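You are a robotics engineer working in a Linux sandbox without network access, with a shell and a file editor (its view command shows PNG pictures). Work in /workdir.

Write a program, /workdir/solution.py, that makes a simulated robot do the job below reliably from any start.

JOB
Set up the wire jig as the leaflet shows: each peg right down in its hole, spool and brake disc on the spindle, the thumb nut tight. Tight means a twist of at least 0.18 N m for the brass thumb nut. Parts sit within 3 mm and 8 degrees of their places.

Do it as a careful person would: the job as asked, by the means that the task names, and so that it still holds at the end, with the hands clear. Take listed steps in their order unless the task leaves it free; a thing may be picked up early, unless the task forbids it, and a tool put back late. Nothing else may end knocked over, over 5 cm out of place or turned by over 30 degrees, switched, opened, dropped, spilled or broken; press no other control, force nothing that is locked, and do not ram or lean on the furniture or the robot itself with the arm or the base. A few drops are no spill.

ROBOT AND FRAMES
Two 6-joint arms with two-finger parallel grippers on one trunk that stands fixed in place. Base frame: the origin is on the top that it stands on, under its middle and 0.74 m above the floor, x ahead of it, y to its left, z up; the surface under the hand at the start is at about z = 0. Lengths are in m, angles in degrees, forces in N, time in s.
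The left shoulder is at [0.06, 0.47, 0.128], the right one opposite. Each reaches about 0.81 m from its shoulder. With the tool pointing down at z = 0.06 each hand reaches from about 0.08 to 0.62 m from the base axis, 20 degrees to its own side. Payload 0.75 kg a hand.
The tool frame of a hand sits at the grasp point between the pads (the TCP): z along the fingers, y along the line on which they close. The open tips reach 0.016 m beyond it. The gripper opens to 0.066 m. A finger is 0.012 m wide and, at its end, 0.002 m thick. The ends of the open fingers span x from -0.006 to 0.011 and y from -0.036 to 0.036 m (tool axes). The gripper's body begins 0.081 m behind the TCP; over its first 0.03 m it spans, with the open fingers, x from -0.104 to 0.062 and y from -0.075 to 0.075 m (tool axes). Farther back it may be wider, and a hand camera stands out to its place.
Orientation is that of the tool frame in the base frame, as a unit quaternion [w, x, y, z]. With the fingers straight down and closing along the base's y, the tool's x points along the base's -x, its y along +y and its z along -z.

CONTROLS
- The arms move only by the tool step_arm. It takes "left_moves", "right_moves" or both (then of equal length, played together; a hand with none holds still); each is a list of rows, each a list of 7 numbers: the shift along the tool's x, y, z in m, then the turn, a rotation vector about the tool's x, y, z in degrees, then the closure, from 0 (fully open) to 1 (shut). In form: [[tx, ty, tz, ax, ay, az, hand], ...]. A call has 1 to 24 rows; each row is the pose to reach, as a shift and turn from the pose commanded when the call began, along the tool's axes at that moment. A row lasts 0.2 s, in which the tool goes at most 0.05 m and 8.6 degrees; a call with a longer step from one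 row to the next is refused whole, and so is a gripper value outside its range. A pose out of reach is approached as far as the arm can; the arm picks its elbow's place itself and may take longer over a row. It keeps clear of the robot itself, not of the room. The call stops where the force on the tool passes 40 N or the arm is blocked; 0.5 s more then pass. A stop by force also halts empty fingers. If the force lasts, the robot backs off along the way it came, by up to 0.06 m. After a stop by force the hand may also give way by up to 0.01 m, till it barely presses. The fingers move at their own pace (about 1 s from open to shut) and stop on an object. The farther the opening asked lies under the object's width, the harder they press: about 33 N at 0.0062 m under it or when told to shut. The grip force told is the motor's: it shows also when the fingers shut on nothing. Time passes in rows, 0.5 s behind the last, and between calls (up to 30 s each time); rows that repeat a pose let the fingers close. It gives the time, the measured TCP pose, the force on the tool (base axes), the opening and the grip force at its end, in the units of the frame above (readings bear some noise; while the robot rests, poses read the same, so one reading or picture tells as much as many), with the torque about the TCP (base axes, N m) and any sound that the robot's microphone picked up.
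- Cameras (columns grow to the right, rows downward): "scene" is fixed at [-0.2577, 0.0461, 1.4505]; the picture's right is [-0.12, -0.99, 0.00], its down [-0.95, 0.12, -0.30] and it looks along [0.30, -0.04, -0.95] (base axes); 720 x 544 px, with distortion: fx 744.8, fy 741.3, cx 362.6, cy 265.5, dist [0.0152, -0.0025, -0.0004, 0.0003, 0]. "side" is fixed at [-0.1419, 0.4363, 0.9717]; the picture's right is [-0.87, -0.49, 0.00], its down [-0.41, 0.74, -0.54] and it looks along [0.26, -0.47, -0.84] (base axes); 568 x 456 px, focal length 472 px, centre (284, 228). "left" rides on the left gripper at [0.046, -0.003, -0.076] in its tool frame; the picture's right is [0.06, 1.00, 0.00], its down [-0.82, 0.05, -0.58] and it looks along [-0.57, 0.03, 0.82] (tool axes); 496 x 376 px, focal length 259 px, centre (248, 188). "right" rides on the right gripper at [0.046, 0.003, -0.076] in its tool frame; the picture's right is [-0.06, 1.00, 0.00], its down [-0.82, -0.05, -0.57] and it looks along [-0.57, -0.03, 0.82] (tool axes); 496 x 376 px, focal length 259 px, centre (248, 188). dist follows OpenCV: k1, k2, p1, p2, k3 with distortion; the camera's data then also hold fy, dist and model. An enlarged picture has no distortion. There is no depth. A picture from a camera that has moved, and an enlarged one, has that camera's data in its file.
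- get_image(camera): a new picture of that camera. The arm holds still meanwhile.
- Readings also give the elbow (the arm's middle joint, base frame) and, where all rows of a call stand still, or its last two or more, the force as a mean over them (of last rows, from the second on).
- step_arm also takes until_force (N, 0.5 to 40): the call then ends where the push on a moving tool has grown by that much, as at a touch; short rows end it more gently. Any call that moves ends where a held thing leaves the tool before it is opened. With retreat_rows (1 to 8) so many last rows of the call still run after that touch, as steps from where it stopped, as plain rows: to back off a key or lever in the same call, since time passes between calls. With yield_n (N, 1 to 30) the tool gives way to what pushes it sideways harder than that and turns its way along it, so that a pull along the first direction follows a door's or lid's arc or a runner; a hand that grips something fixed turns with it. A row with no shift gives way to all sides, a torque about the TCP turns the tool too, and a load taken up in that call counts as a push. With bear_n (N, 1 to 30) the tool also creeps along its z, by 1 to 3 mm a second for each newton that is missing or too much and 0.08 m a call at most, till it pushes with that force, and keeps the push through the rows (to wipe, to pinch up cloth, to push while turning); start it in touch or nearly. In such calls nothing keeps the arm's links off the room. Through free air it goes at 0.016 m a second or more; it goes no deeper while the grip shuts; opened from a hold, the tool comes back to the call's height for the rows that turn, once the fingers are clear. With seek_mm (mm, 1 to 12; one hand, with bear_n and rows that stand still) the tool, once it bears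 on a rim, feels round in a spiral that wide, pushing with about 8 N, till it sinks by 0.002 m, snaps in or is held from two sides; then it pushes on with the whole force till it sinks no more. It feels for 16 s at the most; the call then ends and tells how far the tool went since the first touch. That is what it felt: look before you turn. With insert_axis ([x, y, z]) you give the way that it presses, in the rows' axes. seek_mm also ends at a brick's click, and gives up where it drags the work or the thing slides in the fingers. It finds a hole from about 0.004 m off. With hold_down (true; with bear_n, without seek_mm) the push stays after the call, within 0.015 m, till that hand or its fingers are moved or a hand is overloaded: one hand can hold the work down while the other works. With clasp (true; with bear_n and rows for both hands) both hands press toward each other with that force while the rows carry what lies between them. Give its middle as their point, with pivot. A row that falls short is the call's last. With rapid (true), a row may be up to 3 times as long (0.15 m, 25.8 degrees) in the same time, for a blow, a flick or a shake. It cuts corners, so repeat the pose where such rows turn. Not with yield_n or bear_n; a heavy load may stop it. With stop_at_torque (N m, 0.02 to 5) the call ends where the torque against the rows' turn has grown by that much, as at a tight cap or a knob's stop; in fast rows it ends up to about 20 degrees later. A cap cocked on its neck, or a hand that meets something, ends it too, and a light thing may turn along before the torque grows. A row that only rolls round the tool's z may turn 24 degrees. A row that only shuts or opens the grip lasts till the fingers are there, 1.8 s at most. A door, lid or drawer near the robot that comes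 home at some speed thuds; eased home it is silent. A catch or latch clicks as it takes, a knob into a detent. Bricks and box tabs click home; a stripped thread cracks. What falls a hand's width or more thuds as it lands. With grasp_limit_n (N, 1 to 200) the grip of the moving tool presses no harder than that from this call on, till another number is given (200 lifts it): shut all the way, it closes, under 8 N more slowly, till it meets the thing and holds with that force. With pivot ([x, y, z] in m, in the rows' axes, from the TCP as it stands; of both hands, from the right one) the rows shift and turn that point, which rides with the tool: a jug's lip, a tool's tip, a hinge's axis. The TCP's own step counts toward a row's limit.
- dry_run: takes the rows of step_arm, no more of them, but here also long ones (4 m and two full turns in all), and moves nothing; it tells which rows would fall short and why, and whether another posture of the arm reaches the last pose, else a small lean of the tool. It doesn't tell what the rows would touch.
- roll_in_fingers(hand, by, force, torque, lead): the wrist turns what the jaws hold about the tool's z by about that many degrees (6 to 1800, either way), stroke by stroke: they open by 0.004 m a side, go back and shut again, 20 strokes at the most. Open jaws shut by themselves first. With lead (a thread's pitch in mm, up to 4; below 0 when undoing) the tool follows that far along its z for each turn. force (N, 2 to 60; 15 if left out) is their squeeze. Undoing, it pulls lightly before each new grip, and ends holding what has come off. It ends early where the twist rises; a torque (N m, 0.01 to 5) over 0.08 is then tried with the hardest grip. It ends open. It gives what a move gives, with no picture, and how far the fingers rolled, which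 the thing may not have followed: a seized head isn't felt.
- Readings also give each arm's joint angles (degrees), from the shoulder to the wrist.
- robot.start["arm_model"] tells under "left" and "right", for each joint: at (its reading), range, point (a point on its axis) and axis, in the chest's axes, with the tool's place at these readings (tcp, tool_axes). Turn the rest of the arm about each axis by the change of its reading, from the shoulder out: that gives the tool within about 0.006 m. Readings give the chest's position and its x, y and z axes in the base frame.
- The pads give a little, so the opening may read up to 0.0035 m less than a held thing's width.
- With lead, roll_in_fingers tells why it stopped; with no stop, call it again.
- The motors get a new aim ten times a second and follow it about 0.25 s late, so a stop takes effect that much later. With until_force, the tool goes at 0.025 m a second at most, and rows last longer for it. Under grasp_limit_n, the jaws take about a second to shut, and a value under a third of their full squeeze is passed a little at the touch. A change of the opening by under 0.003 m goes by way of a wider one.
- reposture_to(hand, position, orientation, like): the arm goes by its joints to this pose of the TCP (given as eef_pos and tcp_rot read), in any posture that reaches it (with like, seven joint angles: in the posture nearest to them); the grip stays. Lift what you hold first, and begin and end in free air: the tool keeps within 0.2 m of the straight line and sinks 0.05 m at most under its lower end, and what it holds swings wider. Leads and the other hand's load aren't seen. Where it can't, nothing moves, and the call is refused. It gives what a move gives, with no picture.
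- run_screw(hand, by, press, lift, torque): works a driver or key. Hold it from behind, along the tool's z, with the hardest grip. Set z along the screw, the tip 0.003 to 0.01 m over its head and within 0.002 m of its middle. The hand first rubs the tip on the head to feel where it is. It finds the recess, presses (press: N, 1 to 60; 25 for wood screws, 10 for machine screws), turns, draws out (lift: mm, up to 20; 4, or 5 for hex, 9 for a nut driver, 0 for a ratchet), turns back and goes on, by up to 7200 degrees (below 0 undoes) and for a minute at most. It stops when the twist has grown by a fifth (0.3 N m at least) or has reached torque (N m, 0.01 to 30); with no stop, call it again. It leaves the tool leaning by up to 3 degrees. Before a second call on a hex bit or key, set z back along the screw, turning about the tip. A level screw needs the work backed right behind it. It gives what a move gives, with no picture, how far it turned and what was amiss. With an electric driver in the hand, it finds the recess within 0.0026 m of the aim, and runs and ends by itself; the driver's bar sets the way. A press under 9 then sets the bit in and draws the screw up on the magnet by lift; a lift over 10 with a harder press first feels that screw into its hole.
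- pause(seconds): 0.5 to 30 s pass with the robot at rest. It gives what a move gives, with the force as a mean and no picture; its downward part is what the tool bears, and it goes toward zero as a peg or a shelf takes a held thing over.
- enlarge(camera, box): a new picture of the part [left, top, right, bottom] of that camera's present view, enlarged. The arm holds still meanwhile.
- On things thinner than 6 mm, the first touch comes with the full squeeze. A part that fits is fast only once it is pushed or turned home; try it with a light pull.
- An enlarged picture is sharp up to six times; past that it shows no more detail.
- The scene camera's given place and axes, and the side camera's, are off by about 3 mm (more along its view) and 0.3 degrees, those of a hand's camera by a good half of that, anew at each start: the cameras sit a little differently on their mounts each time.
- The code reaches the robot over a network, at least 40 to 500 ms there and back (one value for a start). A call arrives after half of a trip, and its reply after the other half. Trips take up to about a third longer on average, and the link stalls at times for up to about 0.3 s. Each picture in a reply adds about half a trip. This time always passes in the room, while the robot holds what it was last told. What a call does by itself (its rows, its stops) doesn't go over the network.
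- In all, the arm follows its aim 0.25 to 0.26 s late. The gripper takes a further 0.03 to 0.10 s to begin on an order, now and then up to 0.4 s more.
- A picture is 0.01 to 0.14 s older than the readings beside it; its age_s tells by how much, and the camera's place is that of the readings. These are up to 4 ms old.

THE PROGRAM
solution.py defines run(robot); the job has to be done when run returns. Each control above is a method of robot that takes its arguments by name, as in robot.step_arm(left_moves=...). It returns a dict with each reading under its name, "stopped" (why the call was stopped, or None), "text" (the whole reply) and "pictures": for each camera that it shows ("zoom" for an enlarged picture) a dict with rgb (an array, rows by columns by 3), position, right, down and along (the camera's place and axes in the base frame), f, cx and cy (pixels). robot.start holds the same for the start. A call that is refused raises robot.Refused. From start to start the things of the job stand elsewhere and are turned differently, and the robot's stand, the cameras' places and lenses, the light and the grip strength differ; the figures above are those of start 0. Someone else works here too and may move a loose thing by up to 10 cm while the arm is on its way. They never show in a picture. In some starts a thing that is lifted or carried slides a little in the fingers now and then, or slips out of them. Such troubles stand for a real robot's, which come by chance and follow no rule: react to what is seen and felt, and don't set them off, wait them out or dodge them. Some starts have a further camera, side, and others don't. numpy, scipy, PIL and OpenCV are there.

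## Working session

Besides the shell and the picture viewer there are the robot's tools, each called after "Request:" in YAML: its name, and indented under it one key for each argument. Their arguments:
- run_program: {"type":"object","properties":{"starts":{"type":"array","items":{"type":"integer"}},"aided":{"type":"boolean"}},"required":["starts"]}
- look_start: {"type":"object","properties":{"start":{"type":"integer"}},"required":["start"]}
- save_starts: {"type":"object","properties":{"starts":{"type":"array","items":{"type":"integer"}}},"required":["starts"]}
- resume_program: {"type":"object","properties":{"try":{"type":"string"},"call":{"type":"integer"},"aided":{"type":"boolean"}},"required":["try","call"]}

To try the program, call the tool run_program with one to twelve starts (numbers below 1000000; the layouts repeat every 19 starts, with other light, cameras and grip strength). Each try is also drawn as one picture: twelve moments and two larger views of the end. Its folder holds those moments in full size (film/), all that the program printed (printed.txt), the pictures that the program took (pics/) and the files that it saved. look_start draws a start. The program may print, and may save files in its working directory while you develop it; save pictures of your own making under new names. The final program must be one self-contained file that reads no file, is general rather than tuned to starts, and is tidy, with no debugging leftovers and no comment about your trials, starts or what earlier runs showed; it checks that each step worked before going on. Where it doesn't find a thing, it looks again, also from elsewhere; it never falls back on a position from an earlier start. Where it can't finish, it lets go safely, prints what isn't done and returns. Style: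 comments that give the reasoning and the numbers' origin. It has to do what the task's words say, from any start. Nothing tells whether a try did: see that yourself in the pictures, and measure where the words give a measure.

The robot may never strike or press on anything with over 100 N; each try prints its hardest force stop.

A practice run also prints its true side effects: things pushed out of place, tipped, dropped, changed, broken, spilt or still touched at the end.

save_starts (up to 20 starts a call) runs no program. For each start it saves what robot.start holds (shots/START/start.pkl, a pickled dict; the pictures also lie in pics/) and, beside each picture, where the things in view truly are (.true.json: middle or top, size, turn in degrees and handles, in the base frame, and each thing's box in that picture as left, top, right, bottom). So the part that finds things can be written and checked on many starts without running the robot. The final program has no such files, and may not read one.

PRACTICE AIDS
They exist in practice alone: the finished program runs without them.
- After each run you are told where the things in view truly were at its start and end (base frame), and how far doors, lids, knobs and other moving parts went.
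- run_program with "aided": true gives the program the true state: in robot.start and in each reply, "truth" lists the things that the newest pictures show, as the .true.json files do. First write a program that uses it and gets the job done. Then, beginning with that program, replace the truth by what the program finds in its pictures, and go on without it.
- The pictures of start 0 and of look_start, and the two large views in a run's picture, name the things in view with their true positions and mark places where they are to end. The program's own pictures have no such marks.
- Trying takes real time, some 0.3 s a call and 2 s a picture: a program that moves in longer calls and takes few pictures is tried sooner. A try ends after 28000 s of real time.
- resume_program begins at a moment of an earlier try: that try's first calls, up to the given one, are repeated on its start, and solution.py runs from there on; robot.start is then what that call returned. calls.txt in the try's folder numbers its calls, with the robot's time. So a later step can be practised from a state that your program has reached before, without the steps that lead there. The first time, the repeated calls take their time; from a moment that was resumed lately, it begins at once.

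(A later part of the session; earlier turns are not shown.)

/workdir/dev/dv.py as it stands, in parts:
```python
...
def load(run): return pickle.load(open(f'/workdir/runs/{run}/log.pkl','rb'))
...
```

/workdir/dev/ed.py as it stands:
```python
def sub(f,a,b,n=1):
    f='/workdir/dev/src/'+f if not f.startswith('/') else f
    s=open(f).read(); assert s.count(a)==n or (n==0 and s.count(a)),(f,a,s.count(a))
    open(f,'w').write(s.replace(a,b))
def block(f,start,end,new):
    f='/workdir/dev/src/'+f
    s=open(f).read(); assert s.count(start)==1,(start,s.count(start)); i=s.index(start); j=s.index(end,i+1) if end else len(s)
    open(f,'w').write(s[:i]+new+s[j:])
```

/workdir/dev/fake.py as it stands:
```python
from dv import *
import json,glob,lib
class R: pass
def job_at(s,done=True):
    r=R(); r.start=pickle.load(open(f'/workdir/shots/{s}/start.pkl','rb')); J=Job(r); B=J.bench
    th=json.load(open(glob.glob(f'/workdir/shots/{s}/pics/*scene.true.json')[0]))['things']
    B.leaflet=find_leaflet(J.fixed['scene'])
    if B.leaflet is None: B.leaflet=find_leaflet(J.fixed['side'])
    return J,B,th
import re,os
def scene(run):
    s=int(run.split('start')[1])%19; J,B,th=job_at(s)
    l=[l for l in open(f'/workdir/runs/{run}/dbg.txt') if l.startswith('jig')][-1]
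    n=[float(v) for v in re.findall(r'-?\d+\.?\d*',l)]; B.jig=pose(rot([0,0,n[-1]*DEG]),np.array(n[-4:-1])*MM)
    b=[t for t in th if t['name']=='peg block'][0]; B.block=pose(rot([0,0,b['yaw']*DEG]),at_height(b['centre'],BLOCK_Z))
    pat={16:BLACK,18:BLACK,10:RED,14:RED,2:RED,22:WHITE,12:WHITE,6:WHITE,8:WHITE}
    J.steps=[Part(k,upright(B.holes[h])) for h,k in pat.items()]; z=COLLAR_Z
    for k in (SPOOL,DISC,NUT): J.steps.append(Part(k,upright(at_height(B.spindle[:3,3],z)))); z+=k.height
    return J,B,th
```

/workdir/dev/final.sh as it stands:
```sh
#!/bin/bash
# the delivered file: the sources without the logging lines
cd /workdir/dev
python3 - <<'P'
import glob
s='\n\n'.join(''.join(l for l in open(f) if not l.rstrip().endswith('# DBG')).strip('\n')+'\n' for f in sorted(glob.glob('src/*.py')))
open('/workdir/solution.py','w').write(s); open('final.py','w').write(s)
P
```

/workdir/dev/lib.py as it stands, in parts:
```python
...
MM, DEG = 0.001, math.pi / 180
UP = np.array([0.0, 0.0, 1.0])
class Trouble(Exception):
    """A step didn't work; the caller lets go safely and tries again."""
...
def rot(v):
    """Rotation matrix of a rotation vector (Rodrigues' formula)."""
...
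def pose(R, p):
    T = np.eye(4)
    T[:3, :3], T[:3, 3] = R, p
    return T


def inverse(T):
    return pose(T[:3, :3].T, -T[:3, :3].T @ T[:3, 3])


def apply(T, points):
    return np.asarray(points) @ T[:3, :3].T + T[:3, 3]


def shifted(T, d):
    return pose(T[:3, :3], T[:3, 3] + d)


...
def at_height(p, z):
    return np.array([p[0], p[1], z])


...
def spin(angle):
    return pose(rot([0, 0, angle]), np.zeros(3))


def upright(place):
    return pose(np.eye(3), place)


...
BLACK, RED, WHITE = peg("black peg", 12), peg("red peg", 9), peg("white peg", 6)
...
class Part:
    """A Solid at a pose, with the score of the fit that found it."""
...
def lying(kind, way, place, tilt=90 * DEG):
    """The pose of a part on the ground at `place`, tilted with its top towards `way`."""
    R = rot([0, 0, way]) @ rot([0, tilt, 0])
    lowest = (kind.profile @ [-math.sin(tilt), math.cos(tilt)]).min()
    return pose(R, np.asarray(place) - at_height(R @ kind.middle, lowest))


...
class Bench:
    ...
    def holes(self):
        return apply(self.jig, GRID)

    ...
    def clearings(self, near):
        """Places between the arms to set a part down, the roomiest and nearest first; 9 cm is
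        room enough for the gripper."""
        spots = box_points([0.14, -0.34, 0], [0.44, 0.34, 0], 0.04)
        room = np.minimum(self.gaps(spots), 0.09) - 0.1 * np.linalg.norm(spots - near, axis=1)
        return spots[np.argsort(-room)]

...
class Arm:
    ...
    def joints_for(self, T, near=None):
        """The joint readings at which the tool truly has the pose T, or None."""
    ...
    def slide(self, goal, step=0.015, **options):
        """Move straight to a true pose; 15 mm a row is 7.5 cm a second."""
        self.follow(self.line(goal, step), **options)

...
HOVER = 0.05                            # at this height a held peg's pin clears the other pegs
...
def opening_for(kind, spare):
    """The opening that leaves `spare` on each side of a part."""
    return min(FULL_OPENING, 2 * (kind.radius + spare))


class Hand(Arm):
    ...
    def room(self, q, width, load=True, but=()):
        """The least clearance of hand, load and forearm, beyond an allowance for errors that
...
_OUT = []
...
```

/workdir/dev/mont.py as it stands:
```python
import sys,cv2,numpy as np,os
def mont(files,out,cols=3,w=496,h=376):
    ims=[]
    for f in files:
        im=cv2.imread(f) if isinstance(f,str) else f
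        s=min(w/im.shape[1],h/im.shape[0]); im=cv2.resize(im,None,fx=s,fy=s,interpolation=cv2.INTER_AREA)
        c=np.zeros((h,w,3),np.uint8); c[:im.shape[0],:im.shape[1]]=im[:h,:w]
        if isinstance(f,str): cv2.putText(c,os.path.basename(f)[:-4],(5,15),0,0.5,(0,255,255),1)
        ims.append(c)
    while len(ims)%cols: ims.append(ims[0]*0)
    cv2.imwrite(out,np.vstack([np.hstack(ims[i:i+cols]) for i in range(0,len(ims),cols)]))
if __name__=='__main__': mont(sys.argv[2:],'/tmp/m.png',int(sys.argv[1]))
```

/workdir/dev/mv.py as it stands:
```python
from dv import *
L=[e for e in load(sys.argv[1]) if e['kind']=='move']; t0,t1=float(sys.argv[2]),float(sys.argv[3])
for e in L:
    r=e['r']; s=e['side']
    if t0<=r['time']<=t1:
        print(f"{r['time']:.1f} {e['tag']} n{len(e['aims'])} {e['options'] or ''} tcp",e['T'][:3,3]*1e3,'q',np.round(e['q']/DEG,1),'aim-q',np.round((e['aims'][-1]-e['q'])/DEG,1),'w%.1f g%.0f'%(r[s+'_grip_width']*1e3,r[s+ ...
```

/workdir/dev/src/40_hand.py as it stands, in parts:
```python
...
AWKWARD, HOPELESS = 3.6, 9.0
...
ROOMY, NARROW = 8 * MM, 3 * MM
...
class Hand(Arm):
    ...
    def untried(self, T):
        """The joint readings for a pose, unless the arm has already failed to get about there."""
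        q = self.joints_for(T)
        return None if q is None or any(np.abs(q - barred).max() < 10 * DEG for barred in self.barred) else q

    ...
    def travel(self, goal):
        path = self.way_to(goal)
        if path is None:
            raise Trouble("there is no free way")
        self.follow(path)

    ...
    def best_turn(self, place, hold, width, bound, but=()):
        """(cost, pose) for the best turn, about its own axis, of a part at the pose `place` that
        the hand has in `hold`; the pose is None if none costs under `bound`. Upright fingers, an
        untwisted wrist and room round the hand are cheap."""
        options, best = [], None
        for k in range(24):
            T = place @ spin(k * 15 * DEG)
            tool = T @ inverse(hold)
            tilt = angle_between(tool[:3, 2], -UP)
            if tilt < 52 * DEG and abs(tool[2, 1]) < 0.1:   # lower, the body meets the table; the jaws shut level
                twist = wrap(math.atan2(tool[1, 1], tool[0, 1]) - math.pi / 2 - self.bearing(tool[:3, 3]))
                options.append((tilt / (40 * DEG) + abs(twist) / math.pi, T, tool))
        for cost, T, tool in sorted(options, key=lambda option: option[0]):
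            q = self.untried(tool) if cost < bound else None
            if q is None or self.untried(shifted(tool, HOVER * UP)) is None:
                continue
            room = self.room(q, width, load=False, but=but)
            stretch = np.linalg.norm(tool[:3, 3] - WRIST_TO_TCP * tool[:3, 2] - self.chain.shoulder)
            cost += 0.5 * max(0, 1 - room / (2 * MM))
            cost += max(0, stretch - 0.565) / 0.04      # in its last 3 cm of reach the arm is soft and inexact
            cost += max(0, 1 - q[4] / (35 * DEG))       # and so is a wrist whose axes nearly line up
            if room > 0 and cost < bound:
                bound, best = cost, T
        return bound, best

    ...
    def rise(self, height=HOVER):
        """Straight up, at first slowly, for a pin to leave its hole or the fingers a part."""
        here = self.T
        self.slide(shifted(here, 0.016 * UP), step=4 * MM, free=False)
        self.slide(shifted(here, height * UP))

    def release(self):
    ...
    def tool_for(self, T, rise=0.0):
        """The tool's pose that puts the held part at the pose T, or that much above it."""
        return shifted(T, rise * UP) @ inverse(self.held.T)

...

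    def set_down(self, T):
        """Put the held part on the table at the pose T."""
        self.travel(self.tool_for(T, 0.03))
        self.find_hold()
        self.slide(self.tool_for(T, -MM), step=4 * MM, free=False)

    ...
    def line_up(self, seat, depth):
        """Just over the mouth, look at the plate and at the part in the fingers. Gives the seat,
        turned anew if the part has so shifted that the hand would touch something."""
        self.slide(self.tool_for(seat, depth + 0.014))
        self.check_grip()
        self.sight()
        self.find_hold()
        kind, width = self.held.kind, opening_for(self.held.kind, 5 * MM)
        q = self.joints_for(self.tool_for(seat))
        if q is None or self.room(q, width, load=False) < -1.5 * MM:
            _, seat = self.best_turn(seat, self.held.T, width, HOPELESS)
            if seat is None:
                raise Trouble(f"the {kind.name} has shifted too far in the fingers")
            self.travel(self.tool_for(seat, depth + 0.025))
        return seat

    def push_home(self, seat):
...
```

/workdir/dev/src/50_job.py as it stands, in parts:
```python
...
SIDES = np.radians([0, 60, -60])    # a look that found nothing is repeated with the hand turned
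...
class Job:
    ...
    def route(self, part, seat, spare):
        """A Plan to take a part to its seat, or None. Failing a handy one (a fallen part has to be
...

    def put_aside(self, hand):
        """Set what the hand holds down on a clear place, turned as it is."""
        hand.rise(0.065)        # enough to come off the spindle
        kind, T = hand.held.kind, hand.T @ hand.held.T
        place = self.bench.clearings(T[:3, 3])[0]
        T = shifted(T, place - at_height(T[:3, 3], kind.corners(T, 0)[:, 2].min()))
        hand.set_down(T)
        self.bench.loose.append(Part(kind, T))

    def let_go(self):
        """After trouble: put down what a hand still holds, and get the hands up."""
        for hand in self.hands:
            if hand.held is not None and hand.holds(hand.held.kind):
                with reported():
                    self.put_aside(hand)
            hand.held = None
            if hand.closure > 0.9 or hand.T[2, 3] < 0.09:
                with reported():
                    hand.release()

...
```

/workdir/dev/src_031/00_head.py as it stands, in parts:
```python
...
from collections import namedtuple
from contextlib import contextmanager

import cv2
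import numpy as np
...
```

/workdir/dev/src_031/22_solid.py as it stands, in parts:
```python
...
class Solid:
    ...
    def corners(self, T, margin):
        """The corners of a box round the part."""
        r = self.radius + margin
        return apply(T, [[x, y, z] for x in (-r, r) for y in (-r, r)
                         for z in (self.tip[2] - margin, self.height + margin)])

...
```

```bash
cd /workdir/dev; python3 mv.py 033_start383 560 612 | cut -c1-200; python3 - <<'E'
import pickle,numpy as np
s=pickle.load(open('/workdir/shots/3/start.pkl','rb')); print(s['arm_model']['right']['range'])
E
cd ..; for r in runs/0{20,26,27,28,29}_*; do grep -l "shifted too far\|doesn't reach" $r/printed.txt; done
```

```text
561.1 pick n2  tcp [330.58 118.03  39.77] q [ 57.5  48.7  58.3  37.3  48.1 -62. ] aim-q [ 0.4 -0.1 -0.   0.2  0.1 -0.1] w28.0 g0 F [2.3, 3.4, 2.9] tz 0.0 
564.3 pick n1  tcp [329.12 118.46  40.27] q [ 57.7  48.9  57.6  36.7  48.9 -61.1] aim-q [ 0.3 -0.2 -0.3  0.4 -0.4 -0.3] w28.0 g0 F [-7.9, -13.8, 0.8] tz 0.0 
565.5 pick n1  tcp [329.99 120.26  41.46] q [ 57.7  49.1  57.3  37.1  48.7 -61.4] aim-q [ 0.  -0.8  0.3  0.4 -0.3 -0.6] w28.0 g0 F [0.5, -0.1, 0.5] tz 0.02 
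567.7 pick n5 {'until_force': 18} tcp [328.95 120.76  19.58] q [ 57.7  50.8  58.5  39.1  46.3 -64.2] aim-q [-0.  -0.3  0.6 -0.1 -0.3 -0.1] w28.0 g0 F [1.8, 2.6, 2.9] tz 0.05 
569.1 pick n2  tcp [328.66 121.26  20.67] q [ 57.7  50.8  58.2  39.1  46.7 -64. ] aim-q [-0.  -0.8  0.3  0.1 -0.4 -0.2] w28.0 g0 F [-7.2, -13.0, 1.4] tz -0.03 
570.7 pick n2 {'grasp_limit_n': 200} tcp [330.03 122.48  20.81] q [ 57.7  50.9  58.   39.1  46.2 -64.1] aim-q [-0.  -0.9  0.5  0.1  0.  -0.2] w10.9 g34 F [2.3, 3.7, 1.4] tz 0.02 
572.8 pick n5  tcp [328.81 121.4   24.86] q [ 57.7  50.7  57.5  38.4  47.6 -63. ] aim-q [ 0.  -2.2 -0.5 -0.7  0.2  0.9] w10.9 g32 F [-1.0, -0.7, -4.6] tz -0.04 
574.5 pick n4  tcp [330.42 121.07  59.5 ] q [ 57.7  48.3  55.   35.3  51.5 -58.7] aim-q [-0.  -2.1 -0.5  0.1  0.1  0.2] w10.9 g33 F [-0.6, -1.2, -4.9] tz 0.01 
580.4 thread n24  tcp [ 190.04 -126.2   180.99] q [ 79.6  20.9  77.1 -19.2 111.2 -44.7] aim-q [ 0.1 -0.4 -0.8 -0.4  1.3 -0.3] w10.9 g33 F [2.9, 12.0, 0.9] tz 0.1 
582.9 thread n8  tcp [208.97 -77.31  77.01] q [ 81.8  43.9  64.8 -28.4 112.2 -39.5] aim-q [-0.3  0.8 -1.4 -0.   0.5  0. ] w10.9 g33 F [-2.7, -11.9, 1.5] tz 0.03 
584.1 thread n1  tcp [210.06 -75.02  63.99] q [ 81.8  45.4  64.5 -28.3 111.1 -38.7] aim-q [-0.3  0.1 -0.6  0.2  0.4 -0. ] w10.9 g33 F [-1.5, -8.9, 1.5] tz 0.0 
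588.7 thread n4  tcp [210.91 -73.52  77.66] q [ 81.7  44.9  62.9 -28.9 113.1 -40. ] aim-q [ 0.  -1.8  0.2 -0.  -0.2 -0.1] w10.9 g32 F [-0.5, -1.8, -6.1] tz 0.0 
590.4 thread n4  tcp [211.27 -71.85 124.06] q [ 81.8  42.6  58.1 -30.7 119.3 -43.9] aim-q [-0.  -2.5  0.8  0.1 -0.3 -0.3] w10.9 g33 F [-0.1, -0.6, -4.7] tz -0.03 
591.6 thread n2  tcp [210.97 -72.06 125.46] q [ 81.8  42.5  58.  -30.7 119.5 -43.9] aim-q [-0.  -0.6  0.1 -0.  -0.3 -0. ] w10.9 g33 F [-1.6, -11.0, -2.1] tz 0.08 
593.5 thread n2  tcp [211.47 -71.35 124.98] q [ 81.7  42.5  58.  -30.7 119.2 -43.9] aim-q [ 0.  -0.6  0.1 -0.  -0.  -0. ] w22.7 g0 F [0.7, 5.6, 0.5] tz -0.02 
595.3 thread n4  tcp [210.89 -70.98 140.53] q [ 81.8  42.2  55.7 -31.5 121.8 -45.7] aim-q [-0.  -1.6  0.  -0.1 -0.5 -0.1] w22.7 g0 F [0.0, -1.0, -5.5] tz 0.0 
601.0 verify n24  tcp [ 271.47 -441.51  251.  ] q [ 12.7 -24.  109.5  -2.4 100.9  -6.1] aim-q [ 0.1 -0.4  0.2 -0.5 -0.4  0.6] w22.7 g0 F [3.9, 1.7, 4.2] tz 0.12 
602.6 verify n4  tcp [ 237.75 -469.42  240.79] q [  1.  -34.9 118.6   2.3  97.    0.3] aim-q [ 0.3 -0.4  0.  -0.5 -0.   0.9] w22.7 g0 F [4.7, 0.1, 4.2] tz 0.08 
606.9 verify n17  tcp [309.61  34.54  88.86] q [60.9 24.2 83.9 -2.4 63.4 -1.3] aim-q [ 0.3  0.1 -1.  -0.1 -0.3  0.4] w66.1 g0 F [-4.8, 7.9, -0.8] tz -0.1 
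[[-175.0, 175.0], [-104.0, 70.0], [0.0, 0.0], [2.0, 178.0], [-175.0, 175.0], [-105.0, 126.0], [-175.0, 175.0]]
runs/029_start232/printed.txt
runs/029_start237/printed.txt
```

```bash
cd /workdir/dev; cat > b17.py <<'E'
from fake import *
lib._OUT.append(open('/dev/null','w'))
J,B,th=scene('033_start383'); B.fitted=J.steps[:8]
L=load('033_start383'); e=[e for e in L if e['kind']=='pic' and 584<e['time']<588 and 'guess' in e][0]
hold=inverse(e['tool'])@e['guess']; h=J.hands[1]
print('fitted',[(s.kind.name[0],(s.T[:3,3]*1e3).round()) for s in J.steps[:9]])
new=pose(rot([0,0,0])@hold[:3,:3],hold[:3,3])
for s in (1,-1):
    R=rot([0,s*2.11*DEG,0])@hold[:3,:3]
    if abs(math.atan2(-R[0,2],-R[2,2])/DEG+47.89)<.5: new=pose(R,apply(hold,WHITE.tip)+np.array([2.7,.19,-.4])*MM-R@WHITE.tip)
print(hold.round(4),new.round(4))
hole=B.holes[np.argmin(np.linalg.norm(B.holes-[.211,-.079,.03],axis=1))]
for name,H in (('plan',hold),('new',new)):
  for k in range(24):
    T=upright(hole)@spin(k*15*DEG); tool=T@inverse(H); q=h.joints_for(tool); q2=h.joints_for(shifted(tool,HOVER*UP))
    if q is not None: print(name,k,(q/DEG).round(),None if q2 is None else (q2[4]/DEG).round(),'room %.1f'%(h.room(q,opening_for(WHITE,5*MM),load=False)*1e3))
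E
python3 b17.py | cut -c1-600
```

```text
fitted [('b', array([312.,   9.,  26.])), ('b', array([312., -55.,  26.])), ('r', array([280.,  41.,  26.])), ('r', array([280., -87.,  26.])), ('r', array([216., -23.,  26.])), ('w', array([344., -23.,  26.])), ('w', array([280., -23.,  26.])), ('w', array([248.,   9.,  26.])), ('w', array([248., -55.,  26.]))]
[[-0.64  0.    0.77 -0.  ]
 [ 0.    1.    0.   -0.  ]
 [-0.77 -0.   -0.64  0.02]
 [ 0.    0.    0.    1.  ]] [[-0.67 -0.    0.74  0.  ]
 [ 0.    1.    0.    0.  ]
 [-0.74 -0.   -0.67  0.02]
 [ 0.    0.    0.    1.  ]]
plan 0 [50. 41. 79. 36. 96. 42.] 101.0 room -9.4
plan 1 [ 53.  46.  68.  30. 106.  36.] 112.0 room -14.3
plan 2 [ 57.  51.  58.  23. 115.  28.] None room -22.3
plan 7 [ 78.  52.  58. -22. 115. -28.] None room -9.4
plan 8 [ 82.  47.  68. -29. 106. -36.] 112.0 room -0.4
plan 9 [ 86.  41.  79. -36.  96. -42.] 102.0 room -0.4
plan 10 [ 88.  35.  90. -43.  86. -46.] 91.0 room -17.6
plan 11 [ 91.  29. 101. -50.  75. -49.] 80.0 room -17.6
plan 12 [ 91.  23. 112. -59.  64. -52.] 68.0 room -0.4
plan 13 [ 91.  17. 122. -70.  52. -52.] 56.0 room -0.4
plan 14 [ 88.  12. 131. -86.  40. -50.] 42.0 room -0.4
plan 15 [  82.    8.  138. -109.   29.  -43.] 27.0 room -0.4
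plan 18 [ 54.   8. 138. 110.  28.  43.] 27.0 room -0.4
plan 19 [ 48.  12. 132.  86.  40.  50.] 42.0 room -2.4
plan 20 [ 45.  17. 123.  71.  52.  52.] 55.0 room -10.1
plan 21 [ 44.  23. 113.  59.  63.  51.] 68.0 room -15.4
plan 22 [ 45.  29. 102.  50.  74.  49.] 79.0 room -10.1
plan 23 [47. 35. 91. 43. 85. 46.] 91.0 room -9.4
new 0 [50. 40. 80. 35. 94. 42.] 100.0 room -6.3
new 1 [ 54.  45.  70.  29. 104.  36.] 110.0 room -12.9
new 2 [ 57.  50.  60.  22. 113.  28.] 119.0 room -18.8
new 3 [ 61.  54.  52.  14. 120.  18.] None room -18.8
new 6 [ 74.  54.  52. -14. 120. -18.] None room -6.3
new 7 [ 78.  50.  60. -21. 113. -28.] 119.0 room -6.3
new 8 [ 82.  46.  69. -28. 104. -36.] 110.0 room -2.6
new 9 [ 85.  40.  80. -35.  95. -42.] 100.0 room -2.6
new 10 [ 88.  34.  91. -41.  84. -47.] 90.0 room -12.8
new 11 [ 90.  28. 102. -48.  73. -51.] 79.0 room -12.8
new 12 [ 91.  23. 112. -57.  62. -53.] 67.0 room -2.6
new 13 [ 90.  17. 122. -68.  51. -55.] 55.0 room -2.6
new 14 [ 87.  12. 131. -82.  39. -54.] 41.0 room -2.6
new 15 [  81.    8.  137. -104.   27.  -48.] 26.0 room -2.6
new 18 [ 55.   8. 137. 105.  26.  48.] 26.0 room -2.6
new 19 [ 49.  12. 131.  83.  38.  54.] 41.0 room -2.6
new 20 [ 46.  17. 123.  68.  50.  55.] 54.0 room -9.2
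new 21 [ 45.  22. 113.  57.  62.  53.] 67.0 room -14.6
new 22 [ 46.  28. 102.  49.  73.  50.] 78.0 room -9.4
new 23 [47. 34. 91. 41. 84. 47.] 89.0 room -6.3
```

```bash
cd /workdir/dev; python3 - <<'E'
from ed import *
f='40_hand.py'
sub(f,'''            cost += max(0, 1 - q[4] / (35 * DEG))       # and so is a wrist whose axes nearly line up
''','''            cost += max(0, 1 - q[4] / (35 * DEG))       # and so is a wrist whose axes nearly line up
            cost += max(0, 2 - (self.chain.limits[4, 1] - q[4]) / (15 * DEG))   # rising bends it by up to 15 degrees
''')
sub(f,'''        """Straight up, at first slowly, for a pin to leave its hole or the fingers a part."""
        here = self.T
        self.slide(shifted(here, 0.016 * UP), step=4 * MM, free=False)
        self.slide(shifted(here, height * UP))
''','''        """Straight up as far as the wrist allows; at first slowly, for a pin to leave its hole or
        the fingers a part."""
        here = self.T
        while height > 0 and self.joints_for(shifted(here, height * UP), self.q) is None:
            height -= 5 * MM
        self.slide(shifted(here, min(height, 0.016) * UP), step=4 * MM, free=False)
        self.slide(shifted(here, height * UP))
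''')
sub(f,'''    def set_down(self, T):''','''    def can_put(self, T):
        """Whether the hand has reach and room to let the held part go at the pose T. It may stop
        2 mm short, as the part falls the rest, and use up the allowance for errors."""
        q = self.untried(self.tool_for(T, 2 * MM))
        return q is not None and self.room(q, opening_for(self.held.kind, 5 * MM), load=False) > -1.5 * MM

    def set_down(self, T):''')
sub(f,'''        kind, width = self.held.kind, opening_for(self.held.kind, 5 * MM)
        q = self.joints_for(self.tool_for(seat))
        if q is None or self.room(q, width, load=False) < -1.5 * MM:
            _, seat = self.best_turn(seat, self.held.T, width, HOPELESS)
            if seat is None:
                raise Trouble(f"the {kind.name} has shifted too far in the fingers")
            self.travel(self.tool_for(seat, depth + 0.025))
        return seat
''','''        if not self.can_put(seat):
            kind = self.held.kind
            _, turned = self.best_turn(shifted(seat, 3 * MM * UP), self.held.T, opening_for(kind, 5 * MM), HOPELESS)
            if turned is None:
                raise Trouble(f"the {kind.name} has shifted too far in the fingers")
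            seat = pose(turned[:3, :3], seat[:3, 3])
            self.travel(self.tool_for(seat, depth + 0.025))
        return seat
''')
f='50_job.py'
block(f,'    def put_aside(self, hand):','    def let_go(self):','''    def put_aside(self, hand):
        """Set what the hand holds down, tilted as it is, on the best clear place that it reaches."""
        hand.rise(0.065)        # enough to come off the spindle
        kind, held = hand.held.kind, hand.T @ hand.held.T
        foot = at_height(held[:3, 3], kind.corners(held, 0)[:, 2].min())
        for place in self.bench.clearings(foot):
            for turn in SIDES:
                T = pose(rot(turn * UP), place) @ shifted(held, -foot)
                if hand.can_put(T) and hand.untried(hand.tool_for(T, HOVER)) is not None:
                    hand.set_down(T)
                    self.bench.loose.append(Part(kind, T))
                    return
        raise Trouble(f"there is no place for the {kind.name}")

''')
E
grep -n "def corners" -A6 src/22_solid.py; ./build.sh run.py; cat > b18.py <<'E'
exec(open('b17.py').read().split("for name,H")[0].replace("print(","(lambda *a:0)("))
seat=upright(hole)@spin(8*15*DEG); h.held=Part(WHITE,new); print('can_put',h.can_put(seat))
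print('turn',h.best_turn(shifted(seat,3*MM*UP),new,opening_for(WHITE,5*MM),HOPELESS)[0])
def follow(path,**o): h.q=path[-1]; print('  to',(h.T[:3,3]*1e3).round(),(h.q/DEG).round())
h.follow=follow; h.find_hold=lambda:None
for k in (8,9,14,18,0):
    h.q=h.joints_for(h.tool_for(upright(hole)@spin(k*15*DEG),.025)); B.loose=[]
    J.put_aside(h); print(k,(B.loose[-1].T[:3,3]*1e3).round(),B.loose[-1].T[2,2].round(2))
h.held=None; B.loose=[Part(WHITE,lying(WHITE,101*DEG,[.327,.131,0]))]
for w in (11,101,191,281):
    B.loose=[Part(WHITE,lying(WHITE,w*DEG,[.327,.131,0]))]; P=J.route(B.loose[0],J.steps[8].T,ROOMY)
    print(w,P.hand.side,P.cost,math.atan2(-P.hold[0,2],-P.hold[2,2])/DEG,(P.hand.joints_for(P.put@inverse(P.hold))/DEG).round())
E
python3 b18.py; python3 b9.py 033_start380 033_start383 033_start387 033_start391 033_start394 033_start396
```

```text
19:    def corners(self, T, margin):
20-        """The corners of a box round the part."""
21-        r = self.radius + margin
22-        return apply(T, [[x, y, z] for x in (-r, r) for y in (-r, r)
23-                         for z in (self.tip[2] - margin, self.height + margin)])
24-
25-    def outline(self, eye):
can_put True
turn 1.9545635282350007
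  to [210. -76.  78.] [ 82.  42.  67. -29. 109. -38.]
  to [210. -76. 127.] [ 82.  39.  63. -31. 115. -42.]
033_start380 l0.0/-0 l0.0/-0 l0.0/-0 l0.3/-0 l0.1/-0 l0.0/-0 l0.0/-0 l0.0/-0 l0.0/-0 r0.1/-0 r0.4/-0 r0.0/-0
033_start383 l0.0/-0 l0.5/8 l0.0/-0 l0.9/16 l0.0/-0 l0.4/8 l0.0/-0 l0.1/-0 l0.3/-0 r0.0/-0 r0.4/-0 r0.0/-0
033_start387 l0.1/-0 l0.0/-0 l0.0/-0 l0.0/-0 l0.1/-0 l0.1/-0 l0.0/-0 l0.0/-0 l0.0/-0 r0.0/-0 r0.4/-0 r0.0/-0
033_start391 l0.0/-0 l0.1/-0 l0.1/-0 l0.0/-0 l0.0/-0 l0.0/-0 l0.0/-0 l0.0/-0 l0.0/-0 r0.1/-0 r0.4/-0 r0.1/-0
033_start394 l0.0/-0 l0.1/-0 l0.0/-0 l0.0/-0 l0.1/-0 l0.0/-0 l0.0/-0 l0.0/-0 l0.0/-0 r0.0/-0 r0.4/-0 r0.0/-0
033_start396 l0.0/-0 l0.0/-0 l0.0/-0 l0.4/8 l0.1/-0 l0.0/-0 l0.0/-0 l0.0/-0 l0.1/-0 r0.0/-0 r2.3/-16 r0.1/-0Traceback (most recent call last):
  File "/workdir/dev/b18.py", line 8, in <module>
    J.put_aside(h); print(k,(B.loose[-1].T[:3,3]*1e3).round(),B.loose[-1].T[2,2].round(2))
    ~~~~~~~~~~~^^^
  File "/workdir/dev/lib.py", line 1901, in put_aside
    raise Trouble(f"there is no place for the {kind.name}")
lib.Trouble: there is no place for the white peg
```

```bash
cd /workdir/dev; cat > b19.py <<'E'
exec(open('b17.py').read().split("for name,H")[0].replace("print(","(lambda *a:0)("))
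h.held=Part(WHITE,new); B.loose=[]
held=upright(hole+.09*UP)@spin(8*15*DEG); kind=WHITE
foot = at_height(held[:3, 3], kind.corners(held, 0)[:, 2].min()); print(foot, kind.tip)
for place in B.clearings(foot)[:14]:
    out=[]
    for turn in SIDES:
        T = pose(rot(turn * UP), place) @ shifted(held, -foot)
        q=h.untried(h.tool_for(T)); q2=h.untried(h.tool_for(T,HOVER))
        out.append(None if q is None else (int(q[4]/DEG),round(h.room(q,.022,load=False)*1e3,1),q2 is not None))
    print(place.round(2),T[2,3].round(3),out)
E
python3 b19.py | sed 's/np.float64//g'
```

```text
[ 0.22 -0.09  0.1 ] [ 0.    0.   -0.01]
[ 0.22 -0.3   0.  ] 0.011 [(76, (-7.8), True), (53, (-7.8), True), (91, (-20.8), True)]
[ 0.25 -0.3   0.  ] 0.011 [(75, (-20.8), True), (48, (-7.8), True), (93, (-20.8), True)]
[ 0.18 -0.3   0.  ] 0.011 [(78, (-7.8), True), (57, (-7.8), True), (88, (-20.8), True)]
[ 0.29 -0.3   0.  ] 0.011 [(74, (-20.8), True), (43, (-7.8), True), (96, (-20.8), True)]
[ 0.33 -0.3   0.  ] 0.011 [(73, (-20.8), True), (39, (-7.8), True), (99, (-7.8), True)]
[ 0.22 -0.34  0.  ] 0.011 [(73, (-7.8), True), None, (87, (-11.5), True)]
[ 0.25 -0.34  0.  ] 0.011 [(71, (-11.8), True), None, (89, (-11.5), True)]
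[ 0.29 -0.34  0.  ] 0.011 [(70, (-11.7), True), (41, (-7.8), True), (92, (-11.4), True)]
[0.18 0.18 0.  ] 0.011 [None, None, None]
[ 0.33 -0.34  0.  ] 0.011 [(69, (-11.7), True), (36, (-7.8), True), (95, (-7.8), True)]
[0.14 0.18 0.  ] 0.011 [None, None, None]
[ 0.36 -0.34  0.  ] 0.011 [(69, (-11.7), True), (32, (-7.8), True), (98, (-33.2), True)]
[ 0.14 -0.26  0.  ] 0.011 [(83, (-7.8), True), (61, (-7.8), True), (90, (-20.8), True)]
[0.18 0.22 0.  ] 0.011 [None, None, None]
```

```bash
cd /workdir/dev; python3 - <<'E'
from ed import *
f='50_job.py'
block(f,'    def put_aside(self, hand):','    def let_go(self):','''    def put_aside(self, hand):
        """Set what the hand holds down, tilted as it is, on the best clear place that it reaches.
        A steeply leaning gripper meets the table before the part does, and stops 12 mm short."""
        hand.rise(0.065)        # enough to come off the spindle
        kind, held = hand.held.kind, hand.T @ hand.held.T
        foot = at_height(held[:3, 3], kind.corners(held, 0)[:, 2].min())
        for short, place, turn in product((0, 0.012), self.bench.clearings(foot)[:30], SIDES):
            T = pose(rot(turn * UP), place + short * UP) @ shifted(held, -foot)
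            if hand.can_put(T) and hand.untried(hand.tool_for(T, HOVER)) is not None:
                hand.set_down(T)
                self.bench.loose.append(Part(kind, T))
                return
        raise Trouble(f"there is no place for the {kind.name}")

''')
sub('00_head.py','from contextlib import contextmanager\n','from contextlib import contextmanager\nfrom itertools import product\n')
E
./build.sh run.py; time python3 b18.py
```

```text
can_put True
turn 1.9545635282350007
  to [210. -76.  78.] [ 82.  42.  67. -29. 109. -38.]
  to [210. -76. 127.] [ 82.  39.  63. -31. 115. -42.]
  to [ 208. -288.   64.] [ 77.  10. 126. -31.  84. -29.]
  to [ 208. -288.   33.] [ 77.  15. 127. -31.  79. -26.]
8 [ 215. -300.   23.] 1.0
  to [207. -78.  78.] [ 85.  36.  78. -35.  99. -45.]
  to [207. -78. 127.] [ 85.  33.  74. -36. 105. -49.]
  to [ 206. -290.   64.] [ 82.   5. 133. -37.  78. -33.]
  to [ 206. -290.   33.] [ 82.  11. 134. -38.  73. -29.]
9 [ 215. -300.   23.] 1.0
  to [204. -94.  78.] [ 87.   5. 129. -72.  41. -67.]
  to [204. -94. 127.] [ 87.  -1. 125. -62.  45. -81.]
  to [ 215. -313.   64.] [  3. -17. 159.  63.  57.  48.]
  to [ 215. -313.   33.] [  3.  -8. 161.  70.  52.  35.]
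14 [ 215. -300.   23.] 1.0
  to [ 216. -101.   78.] [ 55.   1. 136.  86.  25.  69.]
  to [ 216. -101.  127.] [ 55.  -6. 132.  65.  28.  92.]
  to [ 215. -313.   64.] [  3. -17. 159.  63.  57.  48.]
  to [ 215. -313.   33.] [  3.  -8. 161.  70.  52.  35.]
18 [ 215. -300.   23.] 1.0
  to [230. -87.  78.] [50. 36. 79. 35. 99. 45.]
  to [230. -87. 127.] [ 50.  32.  75.  36. 105.  49.]
  to [ 228. -300.   64.] [ 28.  16. 117.  21.  92.  20.]
  to [ 228. -300.   33.] [ 28.  20. 118.  21.  87.  18.]
0 [ 215. -300.   23.] 1.0
11 left 3.7880757839916184 -50.0 [49. 33. 93. 51. 75. 55.]
101 left 3.597361682723071 -50.0 [49. 33. 93. 51. 75. 55.]
191 left 3.4904645574786803 -40.0 [56. 48. 59. 41. 80. 76.]
281 right 3.4097961528543497 -50.0 [ 82.  47.  66. -38. 100. -48.]
real	0m12.483s
user	0m12.133s
sys	0m0.495s
```

```bash
cd /workdir; cmp solution.py dev/lib.py && tail -6 solution.py
```

```text
IGNORE = ()
_run = run
def run(robot):
  _OUT.append(open('dbg.txt','w'))
  try: _run(robot)
  finally: save_log()
```

Request:
run_program:
  starts: [402,421,440,459,478,497]

```text
start 402: the program ran to its end; ended at 1085 s after 615 calls; force stops 0; side effects: none; picture: runs/034_start402/film.png
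truly, at the start (base frame, m): large black peg middle [0.329, 0.305, 0.025], turned -78.0 degrees; large black peg middle [0.398, 0.217, 0.025], turned -78.0 degrees; medium red peg middle [0.29, 0.246, 0.025], turned -78.0 degrees; medium red peg middle [0.378, 0.315, 0.025], turned -78.0 degrees; medium red peg middle [0.35, 0.207, 0.025], turned -78.0 degrees; small white peg middle [0.28, 0.294, 0.025], turned -78.0 degrees; small white peg middle [0.388, 0.266, 0.025], turned -78.0 degrees; small white peg middle [0.322, 0.139, 0.006], turned 11.0 degrees; small white peg middle [0.339, 0.256, 0.025], turned -78.0 degrees; jig wire spool middle [0.198, -0.316, 0.013], turned 34.0 degrees; brake disc middle [0.368, -0.321, 0.005], turned 31.0 degrees; brass thumb nut middle [0.208, -0.432, 0.007], turned -78.0 degrees; leaflet middle [0.543, -0.059, 0.133], turned -90.0 degrees; peg block middle [0.339, 0.256, 0.011], turned -78.0 degrees
truly, at the end (base frame, m): large black peg middle [0.307, 0.017, 0.03], turned -108.0 degrees; large black peg middle [0.307, -0.047, 0.03], turned -108.0 degrees; medium red peg middle [0.211, -0.015, 0.03], turned -108.0 degrees; medium red peg middle [0.275, -0.079, 0.03], turned -123.0 degrees; medium red peg middle [0.275, 0.049, 0.03], turned -93.0 degrees; small white peg middle [0.275, -0.015, 0.03], turned -94.0 degrees; small white peg middle [0.243, -0.047, 0.03], turned -122.0 degrees; small white peg middle [0.339, -0.015, 0.03], turned -71.0 degrees; small white peg middle [0.243, 0.017, 0.03], turned -108.0 degrees; jig wire spool middle [0.275, -0.143, 0.031], turned 49.0 degrees; brake disc middle [0.275, -0.143, 0.049], turned 61.0 degrees; brass thumb nut middle [0.275, -0.143, 0.061], turned -51.0 degrees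; peg block middle [0.339, 0.254, 0.011], turned -79.0 degrees; brass wire spool middle [0.58, -0.545, 0.013], turned -90.0 degrees; copper wire spool middle [0.61, -0.465, 0.013], turned -90.0 degrees
All parts are seen in their places, and the thumb nut is tight.

start 421: the program ran to its end; ended at 817 s after 551 calls; force stops 0; side effects: none; picture: runs/034_start421/film.png
truly, at the start (base frame, m): large black peg middle [0.329, 0.305, 0.025], turned -78.0 degrees; large black peg middle [0.398, 0.217, 0.025], turned -78.0 degrees; medium red peg middle [0.29, 0.246, 0.025], turned -78.0 degrees; medium red peg middle [0.378, 0.315, 0.025], turned -78.0 degrees; medium red peg middle [0.35, 0.207, 0.025], turned -78.0 degrees; small white peg middle [0.28, 0.294, 0.025], turned -78.0 degrees; small white peg middle [0.388, 0.266, 0.025], turned -78.0 degrees; small white peg middle [0.322, 0.139, 0.006], turned 11.0 degrees; small white peg middle [0.339, 0.256, 0.025], turned -78.0 degrees; jig wire spool middle [0.198, -0.316, 0.013], turned 34.0 degrees; brake disc middle [0.368, -0.321, 0.005], turned 31.0 degrees; brass thumb nut middle [0.208, -0.432, 0.007], turned -78.0 degrees; brass wire spool middle [0.58, -0.545, 0.013], turned -90.0 degrees; copper wire spool middle [0.61, -0.465, 0.013], turned -90.0 degrees; peg block middle [0.339, 0.256, 0.011], turned -78.0 degrees
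truly, at the end (base frame, m): large black peg middle [0.307, 0.017, 0.03], turned -108.0 degrees; large black peg middle [0.307, -0.047, 0.03], turned -108.0 degrees; medium red peg middle [0.275, 0.049, 0.03], turned -91.0 degrees; medium red peg middle [0.275, -0.079, 0.03], turned -123.0 degrees; medium red peg middle [0.211, -0.015, 0.03], turned -105.0 degrees; small white peg middle [0.243, 0.017, 0.03], turned -108.0 degrees; small white peg middle [0.243, -0.047, 0.03], turned -123.0 degrees; small white peg middle [0.339, -0.015, 0.03], turned 109.0 degrees; small white peg middle [0.275, -0.015, 0.03], turned -93.0 degrees; jig wire spool middle [0.275, -0.143, 0.031], turned 48.0 degrees; brake disc middle [0.275, -0.143, 0.049], turned 61.0 degrees; brass thumb nut middle [0.275, -0.143, 0.061], turned -54.0 degrees; peg block middle [0.339, 0.255, 0.011], turned -78.0 degrees; brass wire spool middle [0.58, -0.545, 0.013], turned -90.0 degrees; copper wire spool middle [0.61, -0.465, 0.013], turned -90.0 degrees
All parts are seen in their places, and the thumb nut is tight.

start 440: the program ran to its end; ended at 907 s after 587 calls; force stops 0; side effects: none; picture: runs/034_start440/film.png
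truly, at the start (base frame, m): large black peg middle [0.329, 0.305, 0.025], turned -78.0 degrees; large black peg middle [0.399, 0.217, 0.025], turned -78.0 degrees; medium red peg middle [0.29, 0.245, 0.025], turned -78.0 degrees; medium red peg middle [0.378, 0.315, 0.025], turned -78.0 degrees; medium red peg middle [0.35, 0.207, 0.025], turned -78.0 degrees; small white peg middle [0.28, 0.294, 0.025], turned -78.0 degrees; small white peg middle [0.388, 0.266, 0.025], turned -78.0 degrees; small white peg middle [0.322, 0.139, 0.006], turned 11.0 degrees; small white peg middle [0.339, 0.256, 0.025], turned -78.0 degrees; jig wire spool middle [0.198, -0.316, 0.013], turned 34.0 degrees; brake disc middle [0.368, -0.321, 0.005], turned 31.0 degrees; brass thumb nut middle [0.208, -0.432, 0.007], turned -78.0 degrees; leaflet middle [0.543, -0.059, 0.133], turned -90.0 degrees; peg block middle [0.339, 0.256, 0.011], turned -78.0 degrees
truly, at the end (base frame, m): large black peg middle [0.307, 0.017, 0.03], turned -109.0 degrees; large black peg middle [0.307, -0.047, 0.03], turned -108.0 degrees; medium red peg middle [0.211, -0.015, 0.03], turned -107.0 degrees; medium red peg middle [0.275, 0.049, 0.03], turned -109.0 degrees; medium red peg middle [0.275, -0.079, 0.03], turned -109.0 degrees; small white peg middle [0.243, 0.017, 0.03], turned -109.0 degrees; small white peg middle [0.243, -0.047, 0.03], turned -123.0 degrees; small white peg middle [0.339, -0.015, 0.03], turned 122.0 degrees; small white peg middle [0.275, -0.015, 0.03], turned -94.0 degrees; jig wire spool middle [0.275, -0.143, 0.031], turned 48.0 degrees; brake disc middle [0.275, -0.144, 0.049], turned 61.0 degrees; brass thumb nut middle [0.275, -0.143, 0.061], turned -69.0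 degrees; peg block middle [0.34, 0.254, 0.011], turned -79.0 degrees; brass wire spool middle [0.58, -0.545, 0.013], turned -90.0 degrees; copper wire spool middle [0.61, -0.465, 0.013], turned -90.0 degrees
Trouble: the right arm fell short.
All parts are seen in their places, and the thumb nut is tight.

start 459: the program ran to its end; ended at 817 s after 573 calls; force stops 0; side effects: none; picture: runs/034_start459/film.png
truly, at the start (base frame, m): large black peg middle [0.329, 0.305, 0.025], turned -78.0 degrees; large black peg middle [0.399, 0.217, 0.025], turned -78.0 degrees; medium red peg middle [0.29, 0.245, 0.025], turned -78.0 degrees; medium red peg middle [0.378, 0.315, 0.025], turned -78.0 degrees; medium red peg middle [0.35, 0.207, 0.025], turned -78.0 degrees; small white peg middle [0.28, 0.294, 0.025], turned -78.0 degrees; small white peg middle [0.388, 0.266, 0.025], turned -78.0 degrees; small white peg middle [0.322, 0.139, 0.006], turned 11.0 degrees; small white peg middle [0.339, 0.256, 0.025], turned -78.0 degrees; jig wire spool middle [0.198, -0.316, 0.013], turned 34.0 degrees; brake disc middle [0.368, -0.321, 0.005], turned 31.0 degrees; brass thumb nut middle [0.208, -0.432, 0.007], turned -78.0 degrees; peg block middle [0.339, 0.256, 0.011], turned -78.0 degrees; leaflet middle [0.543, -0.059, 0.133], turned -90.0 degrees
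truly, at the end (base frame, m): large black peg middle [0.307, -0.047, 0.03], turned -106.0 degrees; large black peg middle [0.307, 0.017, 0.03], turned -108.0 degrees; medium red peg middle [0.275, 0.049, 0.03], turned -93.0 degrees; medium red peg middle [0.275, -0.079, 0.03], turned -123.0 degrees; medium red peg middle [0.211, -0.015, 0.03], turned -106.0 degrees; small white peg middle [0.243, -0.047, 0.03], turned -109.0 degrees; small white peg middle [0.243, 0.017, 0.03], turned -123.0 degrees; small white peg middle [0.339, -0.015, 0.03], turned 140.0 degrees; small white peg middle [0.275, -0.015, 0.03], turned -93.0 degrees; jig wire spool middle [0.275, -0.143, 0.031], turned 49.0 degrees; brake disc middle [0.275, -0.143, 0.049], turned 61.0 degrees; brass thumb nut middle [0.275, -0.143, 0.061], turned -51.0 degrees; peg block middle [0.339, 0.255, 0.011], turned -78.0 degrees; brass wire spool middle [0.58, -0.545, 0.013], turned -90.0 degrees; copper wire spool middle [0.61, -0.465, 0.013], turned -90.0 degrees
All parts are seen in their places, and the thumb nut is tight.

start 478: the program ran to its end; ended at 826 s after 586 calls; force stops 0; side effects: none; picture: runs/034_start478/film.png
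truly, at the start (base frame, m): large black peg middle [0.329, 0.305, 0.025], turned -78.0 degrees; large black peg middle [0.398, 0.217, 0.025], turned -78.0 degrees; medium red peg middle [0.29, 0.246, 0.025], turned -78.0 degrees; medium red peg middle [0.378, 0.315, 0.025], turned -78.0 degrees; medium red peg middle [0.35, 0.207, 0.025], turned -78.0 degrees; small white peg middle [0.28, 0.294, 0.025], turned -78.0 degrees; small white peg middle [0.388, 0.266, 0.025], turned -78.0 degrees; small white peg middle [0.322, 0.139, 0.006], turned 11.0 degrees; small white peg middle [0.339, 0.256, 0.025], turned -78.0 degrees; jig wire spool middle [0.198, -0.316, 0.013], turned 34.0 degrees; brake disc middle [0.368, -0.321, 0.005], turned 31.0 degrees; brass thumb nut middle [0.208, -0.432, 0.007], turned -78.0 degrees; peg block middle [0.339, 0.256, 0.011], turned -78.0 degrees; brass wire spool middle [0.58, -0.545, 0.013], turned -90.0 degrees; copper wire spool middle [0.61, -0.465, 0.013], turned -90.0 degrees
truly, at the end (base frame, m): large black peg middle [0.307, -0.047, 0.03], turned -109.0 degrees; large black peg middle [0.307, 0.017, 0.03], turned -109.0 degrees; medium red peg middle [0.211, -0.015, 0.03], turned -105.0 degrees; medium red peg middle [0.275, -0.079, 0.03], turned -121.0 degrees; medium red peg middle [0.275, 0.049, 0.03], turned -93.0 degrees; small white peg middle [0.243, 0.017, 0.03], turned -108.0 degrees; small white peg middle [0.275, -0.015, 0.03], turned -108.0 degrees; small white peg middle [0.339, -0.015, 0.03], turned 117.0 degrees; small white peg middle [0.243, -0.047, 0.03], turned -122.0 degrees; jig wire spool middle [0.275, -0.143, 0.031], turned 48.0 degrees; brake disc middle [0.275, -0.143, 0.049], turned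 62.0 degrees; brass thumb nut middle [0.275, -0.143, 0.061], turned -53.0 degrees; peg block middle [0.338, 0.255, 0.011], turned -78.0 degrees; brass wire spool middle [0.58, -0.545, 0.013], turned -90.0 degrees; copper wire spool middle [0.61, -0.465, 0.013], turned -90.0 degrees
All parts are seen in their places, and the thumb nut is tight.

start 497: the program ran to its end; ended at 912 s after 632 calls; force stops 0; side effects: none; picture: runs/034_start497/film.png
truly, at the start (base frame, m): large black peg middle [0.329, 0.305, 0.025], turned -78.0 degrees; large black peg middle [0.399, 0.217, 0.025], turned -78.0 degrees; medium red peg middle [0.29, 0.245, 0.025], turned -78.0 degrees; medium red peg middle [0.378, 0.315, 0.025], turned -78.0 degrees; medium red peg middle [0.35, 0.207, 0.025], turned -78.0 degrees; small white peg middle [0.28, 0.294, 0.025], turned -78.0 degrees; small white peg middle [0.388, 0.266, 0.025], turned -78.0 degrees; small white peg middle [0.322, 0.139, 0.006], turned 11.0 degrees; small white peg middle [0.339, 0.256, 0.025], turned -78.0 degrees; jig wire spool middle [0.198, -0.316, 0.013], turned 34.0 degrees; brake disc middle [0.368, -0.321, 0.005], turned 31.0 degrees; brass thumb nut middle [0.208, -0.432, 0.007], turned -78.0 degrees; peg block middle [0.339, 0.256, 0.011], turned -78.0 degrees; leaflet middle [0.543, -0.059, 0.133], turned -90.0 degrees
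truly, at the end (base frame, m): large black peg middle [0.307, 0.017, 0.03], turned -108.0 degrees; large black peg middle [0.307, -0.047, 0.03], turned -109.0 degrees; medium red peg middle [0.275, 0.049, 0.03], turned -89.0 degrees; medium red peg middle [0.275, -0.079, 0.03], turned -123.0 degrees; medium red peg middle [0.211, -0.015, 0.03], turned -106.0 degrees; small white peg middle [0.243, 0.017, 0.03], turned -108.0 degrees; small white peg middle [0.275, -0.015, 0.03], turned -108.0 degrees; small white peg middle [0.339, -0.015, 0.03], turned 140.0 degrees; small white peg middle [0.243, -0.047, 0.03], turned -108.0 degrees; jig wire spool middle [0.275, -0.143, 0.031], turned 49.0 degrees; brake disc middle [0.275, -0.143, 0.049], turned 61.0 degrees; brass thumb nut middle [0.275, -0.143, 0.061], turned -50.0 degrees; peg block middle [0.339, 0.255, 0.011], turned -78.0 degrees; brass wire spool middle [0.58, -0.545, 0.013], turned -90.0 degrees; copper wire spool middle [0.61, -0.465, 0.013], turned -90.0 degrees
All parts are seen in their places, and the thumb nut is tight.
```

```bash
cd /workdir; n=$(grep -n "TROUBLE" runs/034_start440/dbg.txt | head -1 | cut -d: -f1); sed -n "$((n-12)),$((n+14))p" runs/034_start440/dbg.txt | grep -v "9.00 None" | cut -c1-150; for s in 402 421 440 459 478 497; do echo -n "$s dabs $(grep -c '^dab' runs/034_start$s/dbg.txt) "; grep "tight\|snug" runs/034_start$s/dbg.txt | tr '\n' ';'; echo; done; cd dev; python3 - <<'E'
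from dv import *
for e in load('034_start440'):
    if e['kind']=='move' and 'out of reach' in e['r']['text']:
        print(e['r']['time'],e['tag'],e['r']['text'][:500]); print((e['aims']/DEG).round()[[0,-1]], (e['q']/DEG).round(), e['T'][:3,3])
E
```

```text
plan right brake disc 0.41 -0.00
refit 0.74 [-0.31 -0.11  0.  ]
at grasp [-1.18 -0.37 -0.85]
sight [-0.52  0.23 -0.6 ] [-0.46  0.22 -0.51]
hold 0.73 [-0.31  0.21  0.13] -0.09 34.80
dab 0 [0. 0.] [ 0.53 -0.79 -6.35] [1.4, 2.4, 3.7]
push [-0.55  0.35 -0.25] [0.3, 3.4, 10.3]
hold 0.67 [ 0.05  0.03 -0.69] -1.25 34.80
sight [ 0.36 -0.14  0.19] [ 0.35 -0.14  0.13]
seated brake disc 0.69 [-0.25 -0.59  0.1 ] 0.67 [-0.45 -0.79  1.69] True 609.20
== thumb nut 0 609.20
TROUBLE the right arm fell short 
== thumb nut 1 618.80
sight [ 0.18 -0.59  0.6 ] [ 0.21 -0.59  0.59]
seated thumb nut 0.01 [0.11 0.71 0.4 ] 0.01 [-0.02  0.25  8.21] True 622.70
sight [ 0.31  0.33 -0.31] [ 0.33  0.28 -0.29]
seated thumb nut 0.03 [0.25 0.45 0.61] 0.01 [ 0.05 -0.05  3.52] True 628.50
identify thumb nut [0.66 0.66 0.26] [0.93 0.46 0.  ] 1.00 -0.00
plan right thumb nut 0.52 -8.00
refit 0.55 [-0.42  0.58  0.  ]
at grasp [-0.81 -0.5  -0.82]
hold 0.68 [ 0.23  0.27 -0.27] -6.55 26.30
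identify thumb nut [0.63 0.65 0.26] [-0.33 -2.15  0.  ] 1.00 0.00
402 dabs 19 snug -22.92 26.80 [  0.27   0.17 -20.12];not tight 0 0.26 26.40 0.17;not tight 1 0.26 26.20 0.39;tight 2 0.24 4.75 26.20 -0.06;
421 dabs 20 snug -25.13 26.40 [ -0.07   0.23 -21.93];tight 0 0.26 2.08 26.10 -0.05;
440 dabs 19 snug -11.39 26.30 [ -0.34   0.64 -21.04];tight 0 0.26 15.48 26.30 -0.15;
459 dabs 17 snug -33.96 26.30 [  0.05   1.7  -19.52];not tight 0 0.26 26.30 0.24;not tight 1 0.26 26.30 0.37;tight 2 0.24 9.49 26.60 -0.07;
478 dabs 16 snug -28.79 26.40 [  0.19  -0.04 -20.84];not tight 0 0.26 26.80 0.23;not tight 1 0.26 26.40 0.41;tight 2 0.24 7.85 26.40 -0.12;
497 dabs 29 snug -30.91 26.40 [ -0.03   1.35 -20.45];not tight 0 0.26 26.80 0.28;not tight 1 0.26 26.20 0.32;tight 2 0.24 8.29 26.20 -0.08;
613.4 locate time: 613.4
left_eef_pos: [0.2344, 0.4769, 0.2409]
left_tcp_rot: [-0.006, 0.013, 1.0, 0.012]
left_contact_force: [-0.9, -0.3, -0.9]
left_ft_torque: [0.01, -0.01, -0.03]
left_grip_width: 0.0659
left_finger_force: 0.0
left_joint angles: [-0.7, -34.6, 0.0, 118.5, -1.3, 96.8, -2.4]
left_elbow: [-0.0621, 0.4681, 0.409]
right_eef_pos: [0.1803, -0.4304, 0.0846]
right_tcp_rot: [-0.129, -0.126, 0.984, 0.004]
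right_contact_force: [4.8, 2.3, 0.8]
right_ft_torque: [0.01, -0.07, 0.1]
right_grip_width: 0.0659
[[ 51.   6. 104.   2.  73.  -4.]
 [ 13. -29. 148.   2.  77.  -0.]] [ 15. -28. 146.   2.  76.  -1.] [ 0.18 -0.44  0.08]
```

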